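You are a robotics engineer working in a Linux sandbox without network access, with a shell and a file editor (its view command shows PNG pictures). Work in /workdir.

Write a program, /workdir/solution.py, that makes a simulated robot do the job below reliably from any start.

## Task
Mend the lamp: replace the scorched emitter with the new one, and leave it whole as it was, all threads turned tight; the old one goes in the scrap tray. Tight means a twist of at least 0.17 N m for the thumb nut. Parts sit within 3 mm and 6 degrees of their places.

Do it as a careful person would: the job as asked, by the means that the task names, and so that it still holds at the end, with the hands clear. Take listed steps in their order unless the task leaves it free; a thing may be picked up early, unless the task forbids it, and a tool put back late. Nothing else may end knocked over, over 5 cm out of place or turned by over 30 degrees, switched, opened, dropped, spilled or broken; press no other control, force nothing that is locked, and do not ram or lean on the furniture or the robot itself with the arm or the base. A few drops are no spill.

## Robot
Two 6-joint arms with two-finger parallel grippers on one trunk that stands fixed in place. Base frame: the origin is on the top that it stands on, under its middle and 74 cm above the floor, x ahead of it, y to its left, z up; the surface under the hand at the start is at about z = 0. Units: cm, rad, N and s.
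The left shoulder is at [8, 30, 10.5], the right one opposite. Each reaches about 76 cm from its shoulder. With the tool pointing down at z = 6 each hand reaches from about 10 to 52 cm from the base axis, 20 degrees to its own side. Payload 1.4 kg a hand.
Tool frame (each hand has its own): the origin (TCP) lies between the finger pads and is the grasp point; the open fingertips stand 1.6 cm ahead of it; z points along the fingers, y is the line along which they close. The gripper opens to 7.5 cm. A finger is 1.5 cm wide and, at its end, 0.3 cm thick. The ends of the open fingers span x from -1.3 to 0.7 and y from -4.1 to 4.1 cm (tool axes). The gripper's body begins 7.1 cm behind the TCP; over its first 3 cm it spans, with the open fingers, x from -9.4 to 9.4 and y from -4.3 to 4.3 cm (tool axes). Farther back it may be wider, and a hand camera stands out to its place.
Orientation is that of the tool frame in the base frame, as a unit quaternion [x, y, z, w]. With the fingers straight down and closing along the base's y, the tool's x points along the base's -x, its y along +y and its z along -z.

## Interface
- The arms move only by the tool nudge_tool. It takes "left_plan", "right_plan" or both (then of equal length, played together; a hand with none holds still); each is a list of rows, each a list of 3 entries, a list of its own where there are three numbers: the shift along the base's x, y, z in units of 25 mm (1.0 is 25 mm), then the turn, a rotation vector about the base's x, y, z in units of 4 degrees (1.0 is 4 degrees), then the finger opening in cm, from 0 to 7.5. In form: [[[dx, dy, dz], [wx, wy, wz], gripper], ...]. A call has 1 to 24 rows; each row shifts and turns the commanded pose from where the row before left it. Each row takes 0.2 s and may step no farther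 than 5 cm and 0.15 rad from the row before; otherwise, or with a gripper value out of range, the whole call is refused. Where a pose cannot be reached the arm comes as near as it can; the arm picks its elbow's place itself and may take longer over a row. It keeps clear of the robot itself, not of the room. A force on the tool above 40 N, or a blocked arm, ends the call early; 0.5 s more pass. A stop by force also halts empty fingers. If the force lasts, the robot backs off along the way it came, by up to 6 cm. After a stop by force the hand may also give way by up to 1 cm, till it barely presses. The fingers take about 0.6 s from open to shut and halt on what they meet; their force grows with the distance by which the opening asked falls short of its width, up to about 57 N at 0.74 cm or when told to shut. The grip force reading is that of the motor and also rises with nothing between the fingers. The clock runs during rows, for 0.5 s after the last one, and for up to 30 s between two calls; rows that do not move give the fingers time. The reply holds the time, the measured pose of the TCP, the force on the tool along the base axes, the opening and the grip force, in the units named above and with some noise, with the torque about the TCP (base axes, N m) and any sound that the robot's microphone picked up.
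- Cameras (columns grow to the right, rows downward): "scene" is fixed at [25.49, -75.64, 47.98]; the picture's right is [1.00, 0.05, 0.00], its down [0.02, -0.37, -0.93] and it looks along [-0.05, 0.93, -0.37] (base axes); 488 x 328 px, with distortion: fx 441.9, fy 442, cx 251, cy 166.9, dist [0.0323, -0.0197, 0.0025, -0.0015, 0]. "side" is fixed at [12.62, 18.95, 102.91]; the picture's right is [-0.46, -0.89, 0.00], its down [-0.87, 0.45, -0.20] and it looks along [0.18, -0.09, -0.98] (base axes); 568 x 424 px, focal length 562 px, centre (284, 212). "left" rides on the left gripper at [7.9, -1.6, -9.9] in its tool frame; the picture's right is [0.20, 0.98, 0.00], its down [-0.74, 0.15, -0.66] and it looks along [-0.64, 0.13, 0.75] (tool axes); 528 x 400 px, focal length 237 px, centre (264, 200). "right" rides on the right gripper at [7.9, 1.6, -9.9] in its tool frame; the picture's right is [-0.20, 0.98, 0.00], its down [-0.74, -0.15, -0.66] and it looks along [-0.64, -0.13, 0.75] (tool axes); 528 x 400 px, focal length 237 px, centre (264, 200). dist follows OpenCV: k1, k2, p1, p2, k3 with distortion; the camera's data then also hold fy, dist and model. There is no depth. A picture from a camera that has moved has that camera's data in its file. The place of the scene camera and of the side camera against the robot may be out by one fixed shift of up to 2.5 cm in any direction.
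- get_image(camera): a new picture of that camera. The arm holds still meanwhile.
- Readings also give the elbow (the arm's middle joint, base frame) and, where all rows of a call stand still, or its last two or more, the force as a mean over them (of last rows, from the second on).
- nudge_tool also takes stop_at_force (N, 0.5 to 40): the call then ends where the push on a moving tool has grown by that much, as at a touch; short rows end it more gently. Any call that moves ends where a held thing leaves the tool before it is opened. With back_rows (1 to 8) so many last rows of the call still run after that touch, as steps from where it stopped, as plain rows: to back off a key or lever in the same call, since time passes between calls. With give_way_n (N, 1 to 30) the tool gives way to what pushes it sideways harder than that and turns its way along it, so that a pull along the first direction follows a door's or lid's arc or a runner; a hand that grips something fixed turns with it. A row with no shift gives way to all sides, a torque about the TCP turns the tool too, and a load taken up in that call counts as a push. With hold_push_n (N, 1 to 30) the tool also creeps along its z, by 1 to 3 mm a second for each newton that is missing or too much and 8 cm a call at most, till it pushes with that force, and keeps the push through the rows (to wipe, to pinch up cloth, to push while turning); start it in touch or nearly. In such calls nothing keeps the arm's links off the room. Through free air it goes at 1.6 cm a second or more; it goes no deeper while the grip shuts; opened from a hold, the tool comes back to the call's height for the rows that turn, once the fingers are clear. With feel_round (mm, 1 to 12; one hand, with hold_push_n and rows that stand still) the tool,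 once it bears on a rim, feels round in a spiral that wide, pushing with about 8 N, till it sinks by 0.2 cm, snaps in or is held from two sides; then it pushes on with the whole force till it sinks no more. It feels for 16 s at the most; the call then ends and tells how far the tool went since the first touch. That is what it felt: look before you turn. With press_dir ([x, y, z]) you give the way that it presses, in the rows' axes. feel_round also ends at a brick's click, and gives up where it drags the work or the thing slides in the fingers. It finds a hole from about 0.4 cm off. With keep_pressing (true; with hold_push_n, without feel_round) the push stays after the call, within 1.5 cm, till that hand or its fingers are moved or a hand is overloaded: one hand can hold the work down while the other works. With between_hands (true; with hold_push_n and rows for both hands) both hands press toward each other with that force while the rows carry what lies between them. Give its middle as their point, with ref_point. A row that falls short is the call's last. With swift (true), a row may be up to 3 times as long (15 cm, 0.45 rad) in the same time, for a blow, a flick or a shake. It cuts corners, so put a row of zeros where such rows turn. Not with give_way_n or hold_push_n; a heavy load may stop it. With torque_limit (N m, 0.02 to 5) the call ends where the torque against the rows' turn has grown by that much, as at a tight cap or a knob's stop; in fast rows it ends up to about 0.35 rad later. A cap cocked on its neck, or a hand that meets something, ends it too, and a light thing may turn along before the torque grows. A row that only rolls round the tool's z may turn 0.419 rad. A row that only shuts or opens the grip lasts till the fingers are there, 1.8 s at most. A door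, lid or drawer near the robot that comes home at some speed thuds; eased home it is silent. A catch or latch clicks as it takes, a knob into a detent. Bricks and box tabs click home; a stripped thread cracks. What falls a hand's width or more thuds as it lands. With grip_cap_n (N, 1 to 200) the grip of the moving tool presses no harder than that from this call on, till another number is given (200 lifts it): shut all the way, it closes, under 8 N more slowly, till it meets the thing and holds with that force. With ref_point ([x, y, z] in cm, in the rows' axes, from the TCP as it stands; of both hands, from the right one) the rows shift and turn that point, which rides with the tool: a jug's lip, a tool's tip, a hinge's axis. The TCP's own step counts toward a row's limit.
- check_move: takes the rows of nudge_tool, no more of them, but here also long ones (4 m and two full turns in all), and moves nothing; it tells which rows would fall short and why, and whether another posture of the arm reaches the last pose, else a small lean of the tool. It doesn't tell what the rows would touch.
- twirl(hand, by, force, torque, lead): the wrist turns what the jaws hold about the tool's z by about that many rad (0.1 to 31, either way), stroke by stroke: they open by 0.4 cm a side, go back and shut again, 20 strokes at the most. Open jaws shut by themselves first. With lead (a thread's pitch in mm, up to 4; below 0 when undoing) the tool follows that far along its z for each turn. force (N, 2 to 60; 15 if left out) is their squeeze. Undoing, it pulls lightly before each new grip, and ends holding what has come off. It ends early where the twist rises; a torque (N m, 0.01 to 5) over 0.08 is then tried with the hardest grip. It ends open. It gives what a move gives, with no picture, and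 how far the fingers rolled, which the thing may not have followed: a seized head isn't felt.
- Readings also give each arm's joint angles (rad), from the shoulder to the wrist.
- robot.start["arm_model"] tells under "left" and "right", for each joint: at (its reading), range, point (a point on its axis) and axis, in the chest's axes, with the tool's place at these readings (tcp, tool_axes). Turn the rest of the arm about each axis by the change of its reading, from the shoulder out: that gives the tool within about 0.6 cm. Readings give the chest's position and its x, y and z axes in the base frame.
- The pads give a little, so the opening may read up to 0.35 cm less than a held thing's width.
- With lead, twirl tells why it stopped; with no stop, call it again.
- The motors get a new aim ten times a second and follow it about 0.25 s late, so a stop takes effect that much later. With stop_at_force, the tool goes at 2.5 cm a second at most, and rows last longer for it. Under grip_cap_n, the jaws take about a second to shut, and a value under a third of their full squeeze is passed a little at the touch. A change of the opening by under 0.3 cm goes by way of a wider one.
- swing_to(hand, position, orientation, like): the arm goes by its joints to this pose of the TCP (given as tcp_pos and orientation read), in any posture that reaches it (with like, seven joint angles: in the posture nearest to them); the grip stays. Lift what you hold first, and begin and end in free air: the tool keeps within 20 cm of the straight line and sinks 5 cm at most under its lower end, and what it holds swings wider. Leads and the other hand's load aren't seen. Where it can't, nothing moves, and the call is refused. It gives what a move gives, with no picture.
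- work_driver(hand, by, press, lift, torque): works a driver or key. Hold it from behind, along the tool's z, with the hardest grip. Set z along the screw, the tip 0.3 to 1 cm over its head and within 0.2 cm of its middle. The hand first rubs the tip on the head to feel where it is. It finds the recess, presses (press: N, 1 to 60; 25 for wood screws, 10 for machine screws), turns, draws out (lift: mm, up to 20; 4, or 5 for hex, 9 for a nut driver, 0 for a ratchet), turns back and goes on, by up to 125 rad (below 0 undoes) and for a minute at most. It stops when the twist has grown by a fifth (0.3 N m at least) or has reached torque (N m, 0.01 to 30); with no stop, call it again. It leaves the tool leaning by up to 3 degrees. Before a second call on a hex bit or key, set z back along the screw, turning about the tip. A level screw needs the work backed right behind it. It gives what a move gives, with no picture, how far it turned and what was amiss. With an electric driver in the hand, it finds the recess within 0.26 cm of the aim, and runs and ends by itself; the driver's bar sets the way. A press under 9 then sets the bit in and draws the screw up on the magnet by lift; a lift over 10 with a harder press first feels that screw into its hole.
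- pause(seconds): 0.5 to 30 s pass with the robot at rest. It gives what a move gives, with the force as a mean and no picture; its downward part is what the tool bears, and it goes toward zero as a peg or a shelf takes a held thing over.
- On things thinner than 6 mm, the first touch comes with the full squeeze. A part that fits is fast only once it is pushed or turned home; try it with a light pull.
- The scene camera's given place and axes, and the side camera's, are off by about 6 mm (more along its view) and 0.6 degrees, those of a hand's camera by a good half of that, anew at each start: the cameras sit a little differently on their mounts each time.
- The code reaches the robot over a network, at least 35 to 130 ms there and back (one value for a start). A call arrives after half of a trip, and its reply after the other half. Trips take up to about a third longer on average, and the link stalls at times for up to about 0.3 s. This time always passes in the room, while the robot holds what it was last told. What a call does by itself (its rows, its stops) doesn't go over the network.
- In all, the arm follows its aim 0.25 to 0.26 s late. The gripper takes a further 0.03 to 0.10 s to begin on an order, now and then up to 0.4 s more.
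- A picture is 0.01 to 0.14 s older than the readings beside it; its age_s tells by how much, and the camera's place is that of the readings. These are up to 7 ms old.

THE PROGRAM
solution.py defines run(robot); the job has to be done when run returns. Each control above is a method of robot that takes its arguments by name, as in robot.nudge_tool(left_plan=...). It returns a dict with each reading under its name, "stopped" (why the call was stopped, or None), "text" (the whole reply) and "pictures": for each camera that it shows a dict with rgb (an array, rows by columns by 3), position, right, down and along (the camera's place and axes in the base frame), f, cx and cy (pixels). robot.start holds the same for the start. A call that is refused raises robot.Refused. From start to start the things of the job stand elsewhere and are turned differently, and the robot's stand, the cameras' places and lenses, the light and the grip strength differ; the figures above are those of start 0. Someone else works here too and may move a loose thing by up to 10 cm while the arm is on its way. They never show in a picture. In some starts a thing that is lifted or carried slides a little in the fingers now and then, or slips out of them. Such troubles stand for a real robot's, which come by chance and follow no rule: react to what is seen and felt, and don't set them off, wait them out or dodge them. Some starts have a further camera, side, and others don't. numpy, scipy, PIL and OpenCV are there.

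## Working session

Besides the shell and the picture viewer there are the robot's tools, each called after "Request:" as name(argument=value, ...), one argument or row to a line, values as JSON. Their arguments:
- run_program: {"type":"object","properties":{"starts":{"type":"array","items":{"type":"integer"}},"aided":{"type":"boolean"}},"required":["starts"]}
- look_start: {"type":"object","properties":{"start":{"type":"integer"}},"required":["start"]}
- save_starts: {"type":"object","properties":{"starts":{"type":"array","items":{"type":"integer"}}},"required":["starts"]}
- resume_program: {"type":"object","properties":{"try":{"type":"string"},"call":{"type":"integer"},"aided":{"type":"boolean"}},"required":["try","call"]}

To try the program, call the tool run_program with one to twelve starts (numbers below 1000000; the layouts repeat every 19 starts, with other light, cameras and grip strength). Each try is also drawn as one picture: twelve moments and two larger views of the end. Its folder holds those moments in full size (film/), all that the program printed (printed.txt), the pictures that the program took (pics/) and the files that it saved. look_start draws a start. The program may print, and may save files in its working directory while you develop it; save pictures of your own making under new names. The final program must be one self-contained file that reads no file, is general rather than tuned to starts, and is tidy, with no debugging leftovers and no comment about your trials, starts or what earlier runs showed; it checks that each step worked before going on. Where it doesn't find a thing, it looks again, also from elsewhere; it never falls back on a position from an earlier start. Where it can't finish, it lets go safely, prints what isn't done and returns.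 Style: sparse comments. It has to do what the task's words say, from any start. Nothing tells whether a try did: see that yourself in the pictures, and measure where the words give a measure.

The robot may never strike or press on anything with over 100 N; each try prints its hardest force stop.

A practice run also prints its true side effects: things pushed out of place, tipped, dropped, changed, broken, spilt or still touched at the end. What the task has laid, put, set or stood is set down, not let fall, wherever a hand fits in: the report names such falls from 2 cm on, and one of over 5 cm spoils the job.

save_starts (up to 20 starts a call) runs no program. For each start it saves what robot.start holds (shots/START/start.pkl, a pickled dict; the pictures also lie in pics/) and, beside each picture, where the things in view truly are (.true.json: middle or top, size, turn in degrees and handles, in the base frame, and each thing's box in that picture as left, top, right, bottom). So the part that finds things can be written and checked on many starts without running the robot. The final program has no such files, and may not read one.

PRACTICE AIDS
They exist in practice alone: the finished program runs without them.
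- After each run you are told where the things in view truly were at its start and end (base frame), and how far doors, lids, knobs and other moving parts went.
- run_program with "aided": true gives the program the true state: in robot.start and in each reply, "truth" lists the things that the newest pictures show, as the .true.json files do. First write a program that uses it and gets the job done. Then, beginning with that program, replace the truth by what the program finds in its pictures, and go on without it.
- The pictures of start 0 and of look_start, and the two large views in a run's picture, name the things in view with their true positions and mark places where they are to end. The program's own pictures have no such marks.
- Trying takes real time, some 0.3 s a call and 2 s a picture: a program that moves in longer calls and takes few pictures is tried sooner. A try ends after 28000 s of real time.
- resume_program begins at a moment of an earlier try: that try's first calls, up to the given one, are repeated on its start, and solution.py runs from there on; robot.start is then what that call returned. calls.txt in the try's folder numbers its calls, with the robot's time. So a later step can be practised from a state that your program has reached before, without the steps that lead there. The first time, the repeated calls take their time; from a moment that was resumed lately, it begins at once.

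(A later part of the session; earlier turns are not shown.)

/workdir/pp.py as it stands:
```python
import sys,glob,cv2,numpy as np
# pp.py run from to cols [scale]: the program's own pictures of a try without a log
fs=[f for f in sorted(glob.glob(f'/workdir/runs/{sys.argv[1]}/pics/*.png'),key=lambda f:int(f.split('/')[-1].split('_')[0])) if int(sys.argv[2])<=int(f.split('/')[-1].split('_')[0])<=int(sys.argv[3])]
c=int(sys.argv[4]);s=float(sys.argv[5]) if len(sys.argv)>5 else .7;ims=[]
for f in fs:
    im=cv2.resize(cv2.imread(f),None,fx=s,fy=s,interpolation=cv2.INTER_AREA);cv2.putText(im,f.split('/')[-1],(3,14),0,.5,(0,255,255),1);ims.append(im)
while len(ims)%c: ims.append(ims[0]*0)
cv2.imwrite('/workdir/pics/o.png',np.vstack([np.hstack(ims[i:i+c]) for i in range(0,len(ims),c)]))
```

View /workdir/pics/o.png

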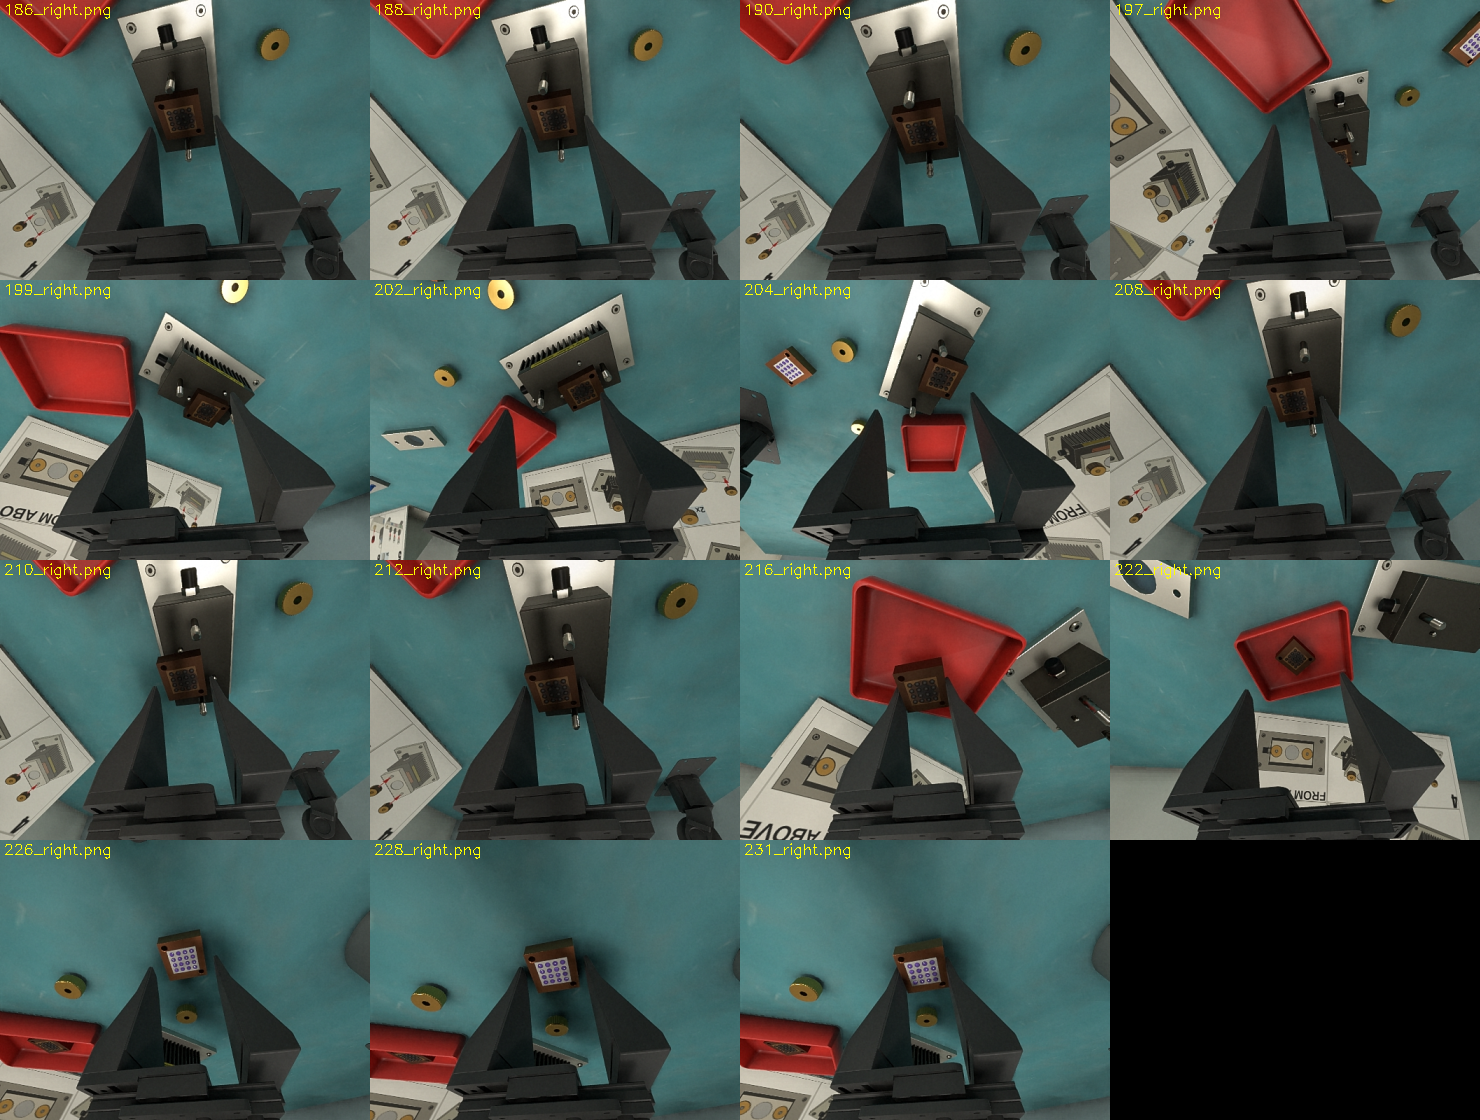

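Request:
run_program(
  starts=[6010,6011,6012,6013,6014,6015,6016,6017,6018,6019],
)

```text
start 6010: the program ran to its end; ended at 813 s after 428 calls; force stops 0; side effects: none; picture: runs/046_start6010/film.png
truly, at the start (base frame, cm): new emitter middle [20.3, 7.8, 0.6], turned 89.0 degrees; window frame middle [33.8, 19.5, 6.7], turned -90.0 degrees; thumb nut middle [33.8, 22.9, 7.9], turned -90.0 degrees; thumb nut middle [33.8, 16.1, 7.9], turned -90.0 degrees; scorched emitter middle [33.8, 19.5, 5.6], turned -90.0 degrees; lamp scrap top [34.8, -9.5, 0.4], turned -90.0 degrees; dosing tip middle [40.8, -35.3, 2.6], turned -90.0 degrees; dosing tip middle [40.8, -39.5, 2.6], turned -90.0 degrees; check valve middle [30.8, -34.5, 1.5], turned -90.0 degrees; tip board middle [40.8, -39.5, 0.9], turned -90.0 degrees; check valve middle [31.4, -39.5, 1.5], turned -90.0 degrees; dosing tip middle [40.8, -43.7, 2.6], turned -90.0 degrees; check valve middle [30.8, -44.5, 1.5], turned -90.0 degrees; scrap tray middle [34.8, -9.5, 1.5], turned -90.0 degrees; leaflet middle [62.1, 6.9, 13.3], turned -74.0 degrees; leaflet middle [62.7, -62.5, 13.3], turned -90.0 degrees
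truly, at the end (base frame, cm): new emitter middle [33.8, 19.5, 5.6], turned 90.0 degrees; window frame middle [33.8, 19.5, 6.7], turned -90.0 degrees; thumb nut middle [33.8, 22.9, 7.9], turned 102.0 degrees; thumb nut middle [33.8, 16.1, 7.9], turned 155.0 degrees; scorched emitter middle [32.4, -8.7, 1.0], turned -157.0 degrees; lamp scrap top [34.8, -9.5, 0.4], turned -90.0 degrees; check valve middle [31.4, -39.5, 1.5], turned -90.0 degrees; check valve middle [30.8, -44.5, 1.5], turned -90.0 degrees; check valve middle [30.8, -34.5, 1.5], turned -90.0 degrees; dosing tip middle [40.8, -39.5, 2.6], turned -90.0 degrees; dosing tip middle [40.8, -43.7, 2.6], turned -90.0 degrees; dosing tip middle [40.8, -35.3, 2.6], turned -90.0 degrees; tip board middle [40.8, -39.5, 0.9], turned -90.0 degrees; scrap tray middle [34.8, -9.5, 1.5], turned -90.0 degrees; leaflet middle [62.7, -62.5, 13.3], turned -90.0 degrees
The lamp is mended.

start 6011: the program ran to its end; ended at 767 s after 395 calls; force stops 0; side effects: none; picture: runs/046_start6011/film.png
truly, at the start (base frame, cm): new emitter middle [20.3, -13.7, 0.6], turned 155.0 degrees; window frame middle [28.8, -5.5, 6.7], turned -90.0 degrees; thumb nut middle [28.8, -2.1, 7.9], turned -90.0 degrees; thumb nut middle [28.8, -8.9, 7.9], turned -90.0 degrees; scorched emitter middle [28.8, -5.5, 5.6], turned -90.0 degrees; lamp scrap top [30.9, -28.0, 0.4], turned -153.0 degrees; scrap tray middle [30.9, -28.0, 1.5], turned -153.0 degrees; leaflet middle [59.7, -13.1, 13.3], turned -91.0 degrees; dosing tip middle [35.8, -60.3, 2.6], turned -90.0 degrees; check valve middle [25.8, -59.5, 1.5], turned -90.0 degrees; dosing tip middle [35.8, -64.5, 2.6], turned -90.0 degrees; tip board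 middle [35.8, -64.5, 0.9], turned -90.0 degrees; check valve middle [26.4, -64.5, 1.5], turned -90.0 degrees; dosing tip middle [35.8, -68.7, 2.6], turned -90.0 degrees; check valve middle [25.8, -69.5, 1.5], turned -90.0 degrees
truly, at the end (base frame, cm): new emitter middle [28.8, -5.5, 5.6], turned -90.0 degrees; window frame middle [28.8, -5.5, 6.7], turned -89.0 degrees; thumb nut middle [28.8, -2.1, 7.9], turned 89.0 degrees; thumb nut middle [28.8, -8.9, 7.9], turned 114.0 degrees; scorched emitter middle [30.7, -27.9, 1.0], turned -90.0 degrees; lamp scrap top [30.9, -28.0, 0.4], turned -153.0 degrees; scrap tray middle [30.9, -28.0, 1.5], turned -153.0 degrees; check valve middle [25.8, -59.5, 1.5], turned -90.0 degrees; dosing tip middle [35.8, -60.3, 2.6], turned -90.0 degrees; check valve middle [26.4, -64.5, 1.5], turned -90.0 degrees; dosing tip middle [35.8, -64.5, 2.6], turned -90.0 degrees; tip board middle [35.8, -64.5, 0.9], turned -90.0 degrees; check valve middle [25.8, -69.5, 1.5], turned -90.0 degrees; dosing tip middle [35.8, -68.7, 2.6], turned -90.0 degrees; leaflet middle [59.7, -13.1, 13.3], turned -91.0 degrees
The lamp is mended.

start 6012: the program ran to its end; ended at 821 s after 413 calls; force stops 0; side effects: none; picture: runs/046_start6012/film.png
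truly, at the start (base frame, cm): new emitter middle [18.5, 13.6, 0.6], turned 22.0 degrees; window frame middle [33.8, 19.5, 6.7], turned -90.0 degrees; thumb nut middle [33.8, 22.9, 7.9], turned -90.0 degrees; thumb nut middle [33.8, 16.1, 7.9], turned -90.0 degrees; scorched emitter middle [33.8, 19.5, 5.6], turned -90.0 degrees; lamp scrap top [34.8, -9.5, 0.4], turned -90.0 degrees; dosing tip middle [40.8, -35.3, 2.6], turned -90.0 degrees; dosing tip middle [40.8, -39.5, 2.6], turned -90.0 degrees; check valve middle [30.8, -34.5, 1.5], turned -90.0 degrees; tip board middle [40.8, -39.5, 0.9], turned -90.0 degrees; leaflet middle [55.9, 22.2, 13.3], turned -84.0 degrees; check valve middle [31.4, -39.5, 1.5], turned -90.0 degrees; dosing tip middle [40.8, -43.7, 2.6], turned -90.0 degrees; check valve middle [30.8, -44.5, 1.5], turned -90.0 degrees; scrap tray middle [34.8, -9.5, 1.5], turned -90.0 degrees; leaflet middle [62.7, -62.5, 13.3], turned -90.0 degrees
truly, at the end (base frame, cm): new emitter middle [33.8, 19.5, 5.6], turned -90.0 degrees; window frame middle [33.8, 19.5, 6.7], turned -90.0 degrees; thumb nut middle [33.8, 22.9, 7.9], turned 102.0 degrees; thumb nut middle [33.8, 16.1, 7.9], turned 123.0 degrees; scorched emitter middle [33.3, -8.6, 1.0], turned -157.0 degrees; lamp scrap top [34.8, -9.5, 0.4], turned -90.0 degrees; check valve middle [31.4, -39.5, 1.5], turned -90.0 degrees; check valve middle [30.8, -44.5, 1.5], turned -90.0 degrees; check valve middle [30.8, -34.5, 1.5], turned -90.0 degrees; dosing tip middle [40.8, -39.5, 2.6], turned -90.0 degrees; dosing tip middle [40.8, -43.7, 2.6], turned -90.0 degrees; dosing tip middle [40.8, -35.3, 2.6], turned -90.0 degrees; tip board middle [40.8, -39.5, 0.9], turned -90.0 degrees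; scrap tray middle [34.8, -9.5, 1.5], turned -90.0 degrees; leaflet middle [55.9, 22.2, 13.3], turned -84.0 degrees; leaflet middle [62.7, -62.5, 13.3], turned -90.0 degrees
The lamp is mended.

start 6013: the program ran to its end; ended at 819 s after 423 calls; force stops 0; side effects: none; picture: runs/046_start6013/film.png
truly, at the start (base frame, cm): new emitter middle [40.6, -4.9, 0.6], turned -85.0 degrees; window frame middle [28.8, -5.5, 6.7], turned -90.0 degrees; thumb nut middle [28.8, -2.1, 7.9], turned -90.0 degrees; thumb nut middle [28.8, -8.9, 7.9], turned -90.0 degrees; scorched emitter middle [28.8, -5.5, 5.6], turned -90.0 degrees; lamp scrap top [24.3, -24.6, 0.4], turned -6.0 degrees; scrap tray middle [24.3, -24.6, 1.5], turned -6.0 degrees; leaflet middle [58.0, -11.1, 13.3], turned -85.0 degrees; check valve middle [26.4, -64.5, 1.5], turned -90.0 degrees; check valve middle [25.8, -69.5, 1.5], turned -90.0 degrees
truly, at the end (base frame, cm): new emitter middle [28.8, -5.5, 5.6], turned 90.0 degrees; window frame middle [28.8, -5.5, 6.7], turned -89.0 degrees; thumb nut middle [28.8, -2.1, 7.9], turned 91.0 degrees; thumb nut middle [28.8, -8.9, 7.9], turned 115.0 degrees; scorched emitter middle [24.2, -24.6, 1.0], turned -94.0 degrees; lamp scrap top [24.3, -24.6, 0.4], turned -7.0 degrees; scrap tray middle [24.3, -24.6, 1.5], turned -7.0 degrees; check valve middle [25.8, -59.5, 1.5], turned -90.0 degrees; check valve middle [26.4, -64.5, 1.5], turned -90.0 degrees; check valve middle [25.8, -69.5, 1.5], turned -90.0 degrees; leaflet middle [58.0, -11.1, 13.3], turned -85.0 degrees
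The lamp is mended.

start 6014: the program ran to its end; ended at 349 s after 147 calls; force stops 0; side effects: none; picture: runs/046_start6014/film.png
truly, at the start (base frame, cm): new emitter middle [18.1, -0.6, 0.6], turned 56.0 degrees; window frame middle [28.8, -5.5, 6.7], turned -90.0 degrees; thumb nut middle [28.8, -2.1, 7.9], turned -90.0 degrees; thumb nut middle [28.8, -8.9, 7.9], turned -90.0 degrees; scorched emitter middle [28.8, -5.5, 5.6], turned -90.0 degrees; lamp scrap top [23.1, -20.2, 0.4], turned -175.0 degrees; scrap tray middle [23.1, -20.2, 1.5], turned -175.0 degrees; leaflet middle [58.1, 4.6, 13.3], turned -95.0 degrees; dosing tip middle [35.8, -60.3, 2.6], turned -90.0 degrees; tip board middle [35.8, -64.5, 0.9], turned -90.0 degrees; check valve middle [25.8, -69.5, 1.5], turned -90.0 degrees
truly, at the end (base frame, cm): new emitter middle [18.1, -0.6, 0.6], turned 56.0 degrees; window frame middle [28.8, -5.5, 6.7], turned -90.0 degrees; thumb nut middle [28.8, -2.1, 8.5], turned 50.0 degrees; thumb nut middle [28.8, -8.9, 7.9], turned -90.0 degrees; scorched emitter middle [28.8, -5.5, 5.6], turned -90.0 degrees; lamp scrap top [23.1, -20.2, 0.4], turned -175.0 degrees; scrap tray middle [23.1, -20.2, 1.5], turned -175.0 degrees; check valve middle [25.8, -59.5, 1.5], turned -90.0 degrees; dosing tip middle [35.8, -60.3, 2.6], turned -90.0 degrees; check valve middle [26.4, -64.5, 1.5], turned -90.0 degrees; tip board middle [35.8, -64.5, 0.9], turned -90.0 degrees; check valve middle [25.8, -69.5, 1.5], turned -90.0 degrees
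Stopped: stopped in row 17 (right hand): the held thing left the tool; the commanded pose is now the measured one. Not done: take off the first thumb nut, take off the second thumb nut, lift off the window frame, put the scorched emitter in the scrap tray, fit the new emitter, put the window frame back, screw on the first thumb nut, screw on the second thumb nut, tighten the thumb nuts, check the lamp, check the scrap tray.

start 6015: the program ran to its end; ended at 830 s after 426 calls; force stops 0; side effects: none; picture: runs/046_start6015/film.png
truly, at the start (base frame, cm): new emitter middle [39.0, 28.8, 0.6], turned 58.0 degrees; window frame middle [33.8, 19.5, 6.7], turned -90.0 degrees; thumb nut middle [33.8, 22.9, 7.9], turned -90.0 degrees; thumb nut middle [33.8, 16.1, 7.9], turned -90.0 degrees; scorched emitter middle [33.8, 19.5, 5.6], turned -90.0 degrees; lamp scrap top [34.8, -9.5, 0.4], turned -90.0 degrees; dosing tip middle [40.8, -35.3, 2.6], turned -90.0 degrees; dosing tip middle [40.8, -39.5, 2.6], turned -90.0 degrees; check valve middle [30.8, -34.5, 1.5], turned -90.0 degrees; tip board middle [40.8, -39.5, 0.9], turned -90.0 degrees; check valve middle [31.4, -39.5, 1.5], turned -90.0 degrees; dosing tip middle [40.8, -43.7, 2.6], turned -90.0 degrees; check valve middle [30.8, -44.5, 1.5], turned -90.0 degrees; scrap tray middle [34.8, -9.5, 1.5], turned -90.0 degrees; leaflet middle [64.6, 17.8, 13.3], turned -82.0 degrees; leaflet middle [62.7, -62.5, 13.3], turned -90.0 degrees
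truly, at the end (base frame, cm): window frame middle [33.8, 19.6, 6.7], turned -90.0 degrees; thumb nut middle [33.8, 22.9, 7.9], turned 92.0 degrees; thumb nut middle [33.8, 16.1, 7.9], turned 115.0 degrees; scorched emitter middle [34.3, -9.4, 1.0], turned -157.0 degrees; lamp scrap top [34.8, -9.5, 0.4], turned -90.0 degrees; check valve middle [31.4, -39.5, 1.5], turned -90.0 degrees; check valve middle [30.8, -44.5, 1.5], turned -90.0 degrees; check valve middle [30.8, -34.5, 1.5], turned -90.0 degrees; dosing tip middle [40.8, -39.5, 2.6], turned -90.0 degrees; dosing tip middle [40.8, -43.7, 2.6], turned -90.0 degrees; dosing tip middle [40.8, -35.3, 2.6], turned -90.0 degrees; tip board middle [40.8, -39.5, 0.9], turned -90.0 degrees; scrap tray middle [34.8, -9.5, 1.5], turned -90.0 degrees; leaflet middle [62.7, -62.5, 13.3], turned -90.0 degrees; leaflet middle [64.6, 17.8, 13.3], turned -82.0 degrees
The lamp is mended.

start 6016: the program ran to its end; ended at 796 s after 407 calls; force stops 0; side effects: none; picture: runs/046_start6016/film.png
truly, at the start (base frame, cm): new emitter middle [20.5, 9.3, 0.6], turned 152.0 degrees; window frame middle [28.8, -5.5, 6.7], turned -90.0 degrees; thumb nut middle [28.8, -2.1, 7.9], turned -90.0 degrees; thumb nut middle [28.8, -8.9, 7.9], turned -90.0 degrees; scorched emitter middle [28.8, -5.5, 5.6], turned -90.0 degrees; lamp scrap top [29.8, -34.5, 0.4], turned -90.0 degrees; scrap tray middle [29.8, -34.5, 1.5], turned -90.0 degrees; leaflet middle [51.9, -3.0, 13.3], turned -88.0 degrees; dosing tip middle [35.8, -60.3, 2.6], turned -90.0 degrees; check valve middle [25.8, -59.5, 1.5], turned -90.0 degrees; dosing tip middle [35.8, -64.5, 2.6], turned -90.0 degrees; tip board middle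 [35.8, -64.5, 0.9], turned -90.0 degrees; check valve middle [26.4, -64.5, 1.5], turned -90.0 degrees; dosing tip middle [35.8, -68.7, 2.6], turned -90.0 degrees; check valve middle [25.8, -69.5, 1.5], turned -90.0 degrees
truly, at the end (base frame, cm): new emitter middle [28.8, -5.5, 5.6], turned -90.0 degrees; window frame middle [28.8, -5.4, 6.7], turned -89.0 degrees; thumb nut middle [28.8, -2.1, 7.9], turned 75.0 degrees; thumb nut middle [28.8, -8.9, 7.9], turned 78.0 degrees; scorched emitter middle [29.5, -34.6, 1.0], turned -106.0 degrees; lamp scrap top [29.8, -34.5, 0.4], turned -90.0 degrees; scrap tray middle [29.8, -34.5, 1.5], turned -90.0 degrees; check valve middle [25.8, -59.5, 1.5], turned -90.0 degrees; dosing tip middle [35.8, -60.3, 2.6], turned -90.0 degrees; check valve middle [26.4, -64.5, 1.5], turned -90.0 degrees; dosing tip middle [35.8, -64.5, 2.6], turned -90.0 degrees; tip board middle [35.8, -64.5, 0.9], turned -90.0 degrees; check valve middle [25.8, -69.5, 1.5], turned -90.0 degrees; dosing tip middle [35.8, -68.7, 2.6], turned -90.0 degrees; leaflet middle [51.9, -3.0, 13.3], turned -88.0 degrees
The lamp is mended.

start 6017: the program ran to its end; ended at 784 s after 419 calls; force stops 0; side effects: none; picture: runs/046_start6017/film.png
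truly, at the start (base frame, cm): new emitter middle [39.5, 4.0, 0.6], turned 105.0 degrees; window frame middle [33.8, 19.5, 6.7], turned -90.0 degrees; thumb nut middle [33.8, 22.9, 7.9], turned -90.0 degrees; thumb nut middle [33.8, 16.1, 7.9], turned -90.0 degrees; scorched emitter middle [33.8, 19.5, 5.6], turned -90.0 degrees; lamp scrap top [34.8, -9.5, 0.4], turned -90.0 degrees; dosing tip middle [40.8, -35.3, 2.6], turned -90.0 degrees; dosing tip middle [40.8, -39.5, 2.6], turned -90.0 degrees; check valve middle [30.8, -34.5, 1.5], turned -90.0 degrees; leaflet middle [55.8, 28.7, 13.3], turned -89.0 degrees; tip board middle [40.8, -39.5, 0.9], turned -90.0 degrees; check valve middle [31.4, -39.5, 1.5], turned -90.0 degrees; dosing tip middle [40.8, -43.7, 2.6], turned -90.0 degrees; check valve middle [30.8, -44.5, 1.5], turned -90.0 degrees; scrap tray middle [34.8, -9.5, 1.5], turned -90.0 degrees; leaflet middle [62.7, -62.5, 13.3], turned -90.0 degrees
truly, at the end (base frame, cm): new emitter middle [33.8, 19.5, 5.6], turned 90.0 degrees; window frame middle [33.8, 19.6, 6.7], turned -90.0 degrees; thumb nut middle [33.8, 22.9, 7.9], turned 90.0 degrees; thumb nut middle [33.8, 16.1, 7.9], turned 65.0 degrees; scorched emitter middle [34.5, -9.1, 1.0], turned -87.0 degrees; lamp scrap top [34.8, -9.5, 0.4], turned -90.0 degrees; check valve middle [31.4, -39.5, 1.5], turned -90.0 degrees; check valve middle [30.8, -34.5, 1.5], turned -90.0 degrees; check valve middle [30.8, -44.5, 1.5], turned -90.0 degrees; dosing tip middle [40.8, -39.5, 2.6], turned -90.0 degrees; dosing tip middle [40.8, -35.3, 2.6], turned -90.0 degrees; dosing tip middle [40.8, -43.7, 2.6], turned -90.0 degrees; tip board middle [40.8, -39.5, 0.9], turned -90.0 degrees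; leaflet middle [55.8, 28.7, 13.3], turned -89.0 degrees; scrap tray middle [34.8, -9.5, 1.5], turned -90.0 degrees; leaflet middle [62.7, -62.5, 13.3], turned -90.0 degrees
The lamp is mended.

start 6018: the program ran to its end; ended at 793 s after 418 calls; force stops 0; side effects: none; picture: runs/046_start6018/film.png
truly, at the start (base frame, cm): new emitter middle [21.7, 15.6, 0.6], turned -114.0 degrees; window frame middle [33.8, 19.5, 6.7], turned -90.0 degrees; thumb nut middle [33.8, 22.9, 7.9], turned -90.0 degrees; thumb nut middle [33.8, 16.1, 7.9], turned -90.0 degrees; scorched emitter middle [33.8, 19.5, 5.6], turned -90.0 degrees; dosing tip middle [40.8, -35.3, 2.6], turned -90.0 degrees; dosing tip middle [40.8, -39.5, 2.6], turned -90.0 degrees; check valve middle [30.8, -34.5, 1.5], turned -90.0 degrees; tip board middle [40.8, -39.5, 0.9], turned -90.0 degrees; check valve middle [31.4, -39.5, 1.5], turned -90.0 degrees; dosing tip middle [40.8, -43.7, 2.6], turned -90.0 degrees; leaflet middle [54.5, 18.2, 13.3], turned -93.0 degrees; check valve middle [30.8, -44.5, 1.5], turned -90.0 degrees; scrap tray middle [31.7, -7.3, 1.5], turned -170.0 degrees; leaflet middle [62.7, -62.5, 13.3], turned -90.0 degrees
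truly, at the end (base frame, cm): new emitter middle [33.8, 19.5, 5.6], turned -90.0 degrees; window frame middle [33.8, 19.6, 6.7], turned -90.0 degrees; thumb nut middle [33.8, 22.9, 7.9], turned 96.0 degrees; thumb nut middle [33.8, 16.1, 7.9], turned 116.0 degrees; scorched emitter middle [31.5, -7.0, 1.0], turned -141.0 degrees; lamp scrap top [31.7, -7.3, 0.4], turned -170.0 degrees; check valve middle [31.4, -39.5, 1.5], turned -90.0 degrees; check valve middle [30.8, -44.5, 1.5], turned -90.0 degrees; check valve middle [30.8, -34.5, 1.5], turned -90.0 degrees; dosing tip middle [40.8, -39.5, 2.6], turned -90.0 degrees; dosing tip middle [40.8, -43.7, 2.6], turned -90.0 degrees; dosing tip middle [40.8, -35.3, 2.6], turned -90.0 degrees; tip board middle [40.8, -39.5, 0.9], turned -90.0 degrees; scrap tray middle [31.7, -7.3, 1.5], turned -170.0 degrees; leaflet middle [54.5, 18.2, 13.3], turned -93.0 degrees; leaflet middle [62.7, -62.5, 13.3], turned -90.0 degrees
The lamp is mended.

start 6019: the program ran to its end; ended at 778 s after 404 calls; force stops 0; side effects: none; picture: runs/046_start6019/film.png
truly, at the start (base frame, cm): new emitter middle [21.4, -9.8, 0.6], turned -14.0 degrees; window frame middle [33.8, -10.5, 6.7], turned -90.0 degrees; thumb nut middle [33.8, -7.1, 7.9], turned -90.0 degrees; thumb nut middle [33.8, -13.9, 7.9], turned -90.0 degrees; scorched emitter middle [33.8, -10.5, 5.6], turned -90.0 degrees; lamp scrap top [26.6, -25.8, 0.4], turned 173.0 degrees; scrap tray middle [26.6, -25.8, 1.5], turned 173.0 degrees; leaflet middle [53.1, -2.2, 13.3], turned -80.0 degrees
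truly, at the end (base frame, cm): new emitter middle [33.8, -10.5, 5.6], turned 90.0 degrees; window frame middle [33.8, -10.5, 6.7], turned -89.0 degrees; thumb nut middle [33.8, -7.1, 7.9], turned 89.0 degrees; thumb nut middle [33.8, -13.9, 7.9], turned 19.0 degrees; scorched emitter middle [26.5, -25.7, 1.0], turned -101.0 degrees; lamp scrap top [26.6, -25.8, 0.4], turned 172.0 degrees; scrap tray middle [26.6, -25.8, 1.5], turned 172.0 degrees; check valve middle [30.8, -64.5, 1.5], turned -90.0 degrees; check valve middle [31.4, -69.5, 1.5], turned -90.0 degrees; check valve middle [30.8, -74.5, 1.5], turned -90.0 degrees
The lamp is mended.
```

```bash
cd /workdir && cat runs/046_start6014/calls.txt | awk '{printf "%s:%s:%s ", $1,$2,substr($4,1,3)}'; echo; ls runs/046_start6014/pics | grep png | tr '\n' ' '; cat src/h_nuts.py; python3 pp.py 046_start6014 66 120 4
```

```text
1:3.1:nud 2:5.8:nud 3:8.6:nud 4:8.7:get 5:14.0:nud 6:14.2:get 7:17.5:nud 8:17.6:get 9:21.6:nud 10:21.8:get 11:26.2:nud 12:26.4:get 13:30.6:nud 14:30.7:get 15:34.0:nud 16:34.1:get 17:37.8:nud 18:37.9:get 19:39.8:nud 20:39.9:get 21:42.2:nud 22:42.5:get 23:44.4:nud 24:44.5:get 25:74.3:swi 26:78.6:nud 27:78.7:get 28:80.7:nud 29:80.9:get 30:83.1:nud 31:83.2:get 32:84.8:nud 33:89.0:nud 34:92.8:nud 35:93.0:get 36:97.6:nud 37:101.5:nud 38:101.6:get 39:103.2:nud 40:107.5:nud 41:111.3:nud 42:111.5:get 43:116.1:nud 44:119.8:nud 45:119.9:get 46:124.5:nud 47:128.4:nud 48:128.5:get 49:130.1:nud 50:134.4:nud 51:138.2:nud 52:138.4:get 53:143.0:nud 54:146.8:nud 55:147.0:get 56:148.6:nud 57:152.8:nud 58:156.7:nud 59:156.8:get 60:161.4:nud 61:165.3:nud 62:165.4:get 63:167.1:nud 64:171.5:nud 65:175.3:nud 66:175.5:get 67:180.0:nud 68:183.9:nud 69:184.0:get 70:186.0:nud 71:190.3:nud 72:191.9:nud 73:194.4:nud 74:195.3:swi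 75:196.9:nud 76:197.0:get 77:206.8:nud 78:207.1:get 79:216.8:nud 80:216.9:get 81:218.5:nud 82:220.3:nud 83:220.5:get 84:223.8:nud 85:224.7:swi 86:227.1:nud 87:232.3:nud 88:232.4:get 89:234.6:nud 90:234.8:get 91:238.1:nud 92:239.0:swi 93:241.4:nud 94:246.6:nud 95:246.7:get 96:248.9:nud 97:249.1:get 98:252.0:nud 99:252.8:swi 100:255.3:nud 101:259.8:nud 102:259.9:get 103:262.0:nud 104:262.2:get 105:265.1:nud 106:266.0:swi 107:268.4:nud 108:272.5:nud 109:272.7:get 110:274.9:nud 111:275.0:get 112:278.4:nud 113:279.2:swi 114:281.7:nud 115:286.8:nud 116:286.9:get 117:289.2:nud 118:289.3:get 119:290.9:nud 120:293.4:nud 121:294.3:swi 122:296.8:nud 123:300.9:nud 124:301.1:get 125:302.7:nud 126:304.5:nud 127:304.7:get 128:307.6:nud 129:308.4:swi 130:310.9:nud 131:315.0:nud 132:315.1:get 133:317.3:nud 134:317.4:get 135:318.9:nud 136:322.0:nud 137:322.9:swi 138:325.3:nud 139:330.5:nud 140:330.6:get 141:332.8:nud 142:332.9:get 143:337.5:nud 144:338.9:swi 145:341.4:nud 146:347.3:nud 147:348.7:nud 
000_left.png 000_right.png 000_scene.png 000_side.png 005_right.png 008_right.png 010_right.png 013_right.png 015_right.png 018_right.png 020_right.png 023_right.png 025_right.png 027_right.png 030_right.png 034_right.png 037_right.png 039_right.png 044_right.png 048_right.png 054_right.png 058_right.png 062_right.png 067_right.png 071_right.png 076_right.png 080_right.png 085_right.png 088_right.png 097_right.png 099_right.png 102_right.png 105_right.png 111_right.png 113_right.png 119_right.png 121_right.png 127_right.png 129_right.png 134_right.png 137_right.png 142_right.png 144_right.png 151_right.png 154_right.png 160_right.png 162_right.png 169_right.png 171_right.png 

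# ---------------------------------------------------------------- the thumb nuts

STROKE, LEAD = 1.7, 0.1 / (2 * np.pi)  # a stroke turns the hand from -STROKE to STROKE; cm per rad
THREAD = 0.61  # a nut comes off this high over its seat
NUT_GRIP = downward((0.1, 0, 1.87), 0)
NUT_OPEN, NUT_SHUT = 3.7, 1.5
TIGHT = 0.38  # N m beyond the friction, well over the 0.17 asked for


class Stud:
    """Turns a nut on one stud. Heights count from the nut's seat, angles from the middle of a stroke."""

    def __init__(self, worker, nut):
        self.worker, self.hand, self.bench, self.nut = worker, worker.hand, worker.bench, nut
        self.seat = flat(*nut.pose[:3, 3], self.hand.bearing(nut.pose[:3, 3]))
        self.height, self.angle, self.friction = 0.0, 0.0, []

    def place(self, angle, height=None):
        return self.seat @ flat(0, 0, self.height if height is None else height, angle)

    def carries_nut(self):
        if self.nut.lost:
            self.worker.find(self.nut)
        off = inv(self.seat) @ self.nut.pose
        return not self.hand.held and norm(off[:2, 3]) < 0.6 and abs(off[2, 3]) < THREAD + 0.5 and tilt_of(off) < 0.15

    def measure(self):
        view, nut = self.hand.look_at_lamp(), self.nut
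        others = self.bench.others(view, nut)
        fit = view.locate(NUT, view.world @ self.place(0), springs((0.01, 0.01, 0.2), 0.002), others, 10)
        if not self.bench.judge(nut, view, fit, others):
            nut.lost = True
            raise Trouble('a thumb nut is not on its stud')
        height = (inv(view.world @ self.seat) @ fit.T)[2, 3]
        LOG('nut', round(self.height, 3), round(height, 3), twist_of(inv(self.place(self.angle) @ NUT_GRIP) @ self.hand.tool()) / (1, 1, 1, DEG, DEG, DEG))
        if abs(height - self.height) > 0.18:
            self.height = height
        nut.pose, nut.lost = self.place(0), False

    def line_up(self, over=0.0):
        for _ in range(5):
            self.measure()
            goal = raised(self.place(self.angle), over) @ NUT_GRIP
            miss = twist_of(pose(-Z) @ inv(self.hand.tool()) @ goal @ pose(Z))
            size = max(norm(miss[:3]) / 0.18, norm(miss[3:5]) / (1.5 * DEG))
            if size > 1:
                self.hand.correct(goal, Z)
            if size < 2:
                return
        raise Trouble('the hand does not come to the thumb nut')

    def approach(self, angle):
        self.angle = angle
        self.hand.travel(raised(self.place(angle), 2.2) @ NUT_GRIP, NUT_OPEN)
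        self.line_up(2.2)
        self.hand.move(self.place(angle) @ NUT_GRIP, pace=0.6)

    def leave(self):
        self.hand.send([self.hand.q])
        self.hand.move(raised(self.hand.tool(), 3.2), opening=NUT_OPEN, pace=1)

    def turn(self, angle, opening=None, grip=NUT_GRIP, press=0.0):
        """Swings the hand round the stud, with the nut unless the fingers are open. Returns the twist against it."""
        hand, path, q = self.hand, [], self.hand.q
        height = self.height + (0 if opening == NUT_OPEN else LEAD * (angle - self.angle))
        n = 1 + int(abs(angle - self.angle) / (0.3 if opening == NUT_OPEN else 0.25))
        for at, level in np.linspace((self.angle, self.height), (angle, height), n + 1)[1:]:
            q = hand.solve(self.place(at, level - press) @ grip, q)
            if q is None:
                raise Trouble('a thumb nut is out of reach')
            path.append(q)
        reply = hand.follow(path, opening=opening, swift=True)
        twist = -np.sign(angle - self.angle) * reply[hand.name + '_torque'][2]
        LOG('turn', round(angle, 2), 'twist', twist, 'gap', hand.gap, reply[hand.name + '_force'])
        self.angle, self.height = angle, height
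        return twist

    def comes_off(self, grip=None):
        """Pulls lightly at the gripped nut, and ends holding it if it is free."""
        hand, nut = self.hand, self.nut
        q, before = hand.q, hand.tool()
        hand.hold(nut, inv(self.place(self.angle)) @ before if grip is None else grip)
        hand.move(raised(before, 1.2), pace=0.5)
        LOG('pull', round(hand.tool()[2, 3] - before[2, 3], 2), hand.reply[hand.name + '_force'])
        if hand.tool()[2, 3] < before[2, 3] + 0.45:
            hand.held, nut.pose = None, self.place(0)
            hand.send([q])
        return hand.held is nut

    def undo(self):
        if self.carries_nut():
            self.approach(-STROKE)
            for _ in range(20):
                self.line_up()
                self.turn(STROKE, NUT_SHUT)
                if self.height > THREAD and self.comes_off():
                    self.worker.lift(1.0)
                    break
                self.turn(-STROKE, NUT_OPEN)
            else:
                raise Trouble('a thumb nut does not come off')
        self.worker.clear_away(self.nut)

    def start(self):
        """Sets the nut on the stud and turns it till the thread holds it."""
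        for _ in range(3):
            self.worker.take_squarely(self.nut)
            seat = self.worker.thread(self.nut, self.place(0, THREAD), STUD_TOP - NUT_FOOT - THREAD)
            self.angle, self.height = yaw_of(inv(self.seat) @ seat), THREAD
            self.hand.held, self.nut.pose = None, seat
            self.turn(-STROKE, grip=self.nut.grip, press=0.3)
            if not self.comes_off(self.nut.grip):
                return
        raise Trouble('a thumb nut does not take its thread')

    def run_down(self):
        """Screws the nut on till it is just short of the frame, which would tip under one nut alone."""
        if self.carries_nut():
            self.approach(STROKE)
        else:
            self.start()
            self.turn(STROKE, NUT_OPEN)
        for _ in range(20):
            self.line_up()
            left = (self.height - 0.025) / LEAD
            if left < 0.5:
                return self.leave()
            twist = self.turn(STROKE - min(left, 2 * STROKE), NUT_SHUT)
            self.friction.append(twist)
            if left < 2 * STROKE or (twist > np.median(self.friction) + 0.25 and self.height < 0.15):
                return self.leave()
            if self.height > THREAD - 0.04 and self.comes_off():
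                self.start()
            self.turn(STROKE, NUT_OPEN)
        raise Trouble('a thumb nut does not run down')

    def tighten(self, wanted):
        """Turns in ever smaller steps till the twist is reached or the fingers slip. Returns the angle that it took."""
        friction, turned = np.clip(np.median(self.friction or [0.1]), 0.03, 0.2), 0.0
        self.approach(0.9)
        for _ in range(8):
            self.line_up()
            self.hand.fingers(NUT_SHUT)
            twist = peak = 0.0
            while self.angle > -STROKE + 0.3:
                by = np.clip((wanted - twist) / 1.2, 0.07, min(0.3, 0.07 + turned))
                twist, turned = self.turn(self.angle - by) - friction, turned + by
                peak = max(peak, twist)
                if twist >= wanted or (peak > 0.3 and twist < peak - 0.1):
                    self.leave()
                    return turned
            self.hand.send([self.hand.q])
            self.turn(0.9, NUT_OPEN)
        raise Trouble('a thumb nut does not get tight')


# ---------------------------------------------------------------- the job

def fit_emitter(worker):
    bench = worker.bench
    if not bench.old.settled and worker.hand.held is not bench.new:
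        worker.clear_away(bench.old)
    worker.fit(bench.new, SINK_TOP, PIN_TOP)


def tighten_evenly(studs):
    for stud in studs[::-1]:
        stud.tighten(TIGHT / 2)
    for i in range(8):
        if studs[1 - i % 2].tighten(TIGHT) < 0.3 and i > 0:
            return
    raise Trouble('the thumb nuts do not stay tight')


def inspect_lamp(worker, studs):
    hand, bench = worker.hand, worker.bench
    hand.travel(hand.facing(bench.lamp.middle(), 0, 1, 13), 7.5)
    if not worker.seated(bench.frame, FRAME_FOOT):
        raise Trouble('the window frame is not on its seat')
    for stud in studs:
        stud.measure()
        if stud.height > 0.3:
            raise Trouble('a thumb nut is not down on the window frame')


def persist(worker, action, tries=10):
    for attempt in range(tries):
        try:
            if attempt:
                worker.back_off()
            return action()
        except Exception:
            LOG('TROUBLE', WHY())
            if attempt == tries - 1:
                raise


def withdraw(worker):
    """Sets down what the hand still holds and takes the hand out of the way."""
    hand = worker.hand
    if hand.held:
        worker.set_aside()
    hand.travel(hand.post(-0.45, 22, 15), 7.5)


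def run(robot):
    bench = Bench()
    try:
        hand, view, fit = choose_hand([Hand(robot, name, bench) for name in ('right', 'left')])
        worker = Worker(hand)
        worker.survey(view, fit)
    except Exception as trouble:
        print(f'Nothing is done: {trouble}.')
        return
    studs = [Stud(worker, nut) for nut in bench.nuts]
    steps = [('take off the first thumb nut', studs[0].undo),
             ('take off the second thumb nut', studs[1].undo),
             ('lift off the window frame', lambda: worker.clear_away(bench.frame)),
             ('put the scorched emitter in the scrap tray', lambda: worker.discard(bench.old)),
             ('fit the new emitter', lambda: fit_emitter(worker)),
             ('put the window frame back', lambda: worker.fit(bench.frame, FRAME_FOOT, STUD_TOP)),
             ('screw on the first thumb nut', studs[0].run_down),
             ('screw on the second thumb nut', studs[1].run_down),
             ('tighten the thumb nuts', lambda: tighten_evenly(studs)),
             ('check the lamp', lambda: inspect_lamp(worker, studs)),
             ('check the scrap tray', lambda: worker.discard(bench.old))]
    try:
        while steps:
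            LOG('STEP', steps[0][0])
            hand.relax()
            persist(worker, steps[0][1])
            del steps[0]
        print('The lamp is mended.')
    except Exception as trouble:
        print(f'Stopped: {trouble}. Not done: {", ".join(name for name, _ in steps)}.')
    try:
        if steps:
            worker.back_off()
        persist(worker, lambda: withdraw(worker), 3)
    except Exception as trouble:
        print(f'The hand is not clear: {trouble}.')
    LOG('DONE')
```

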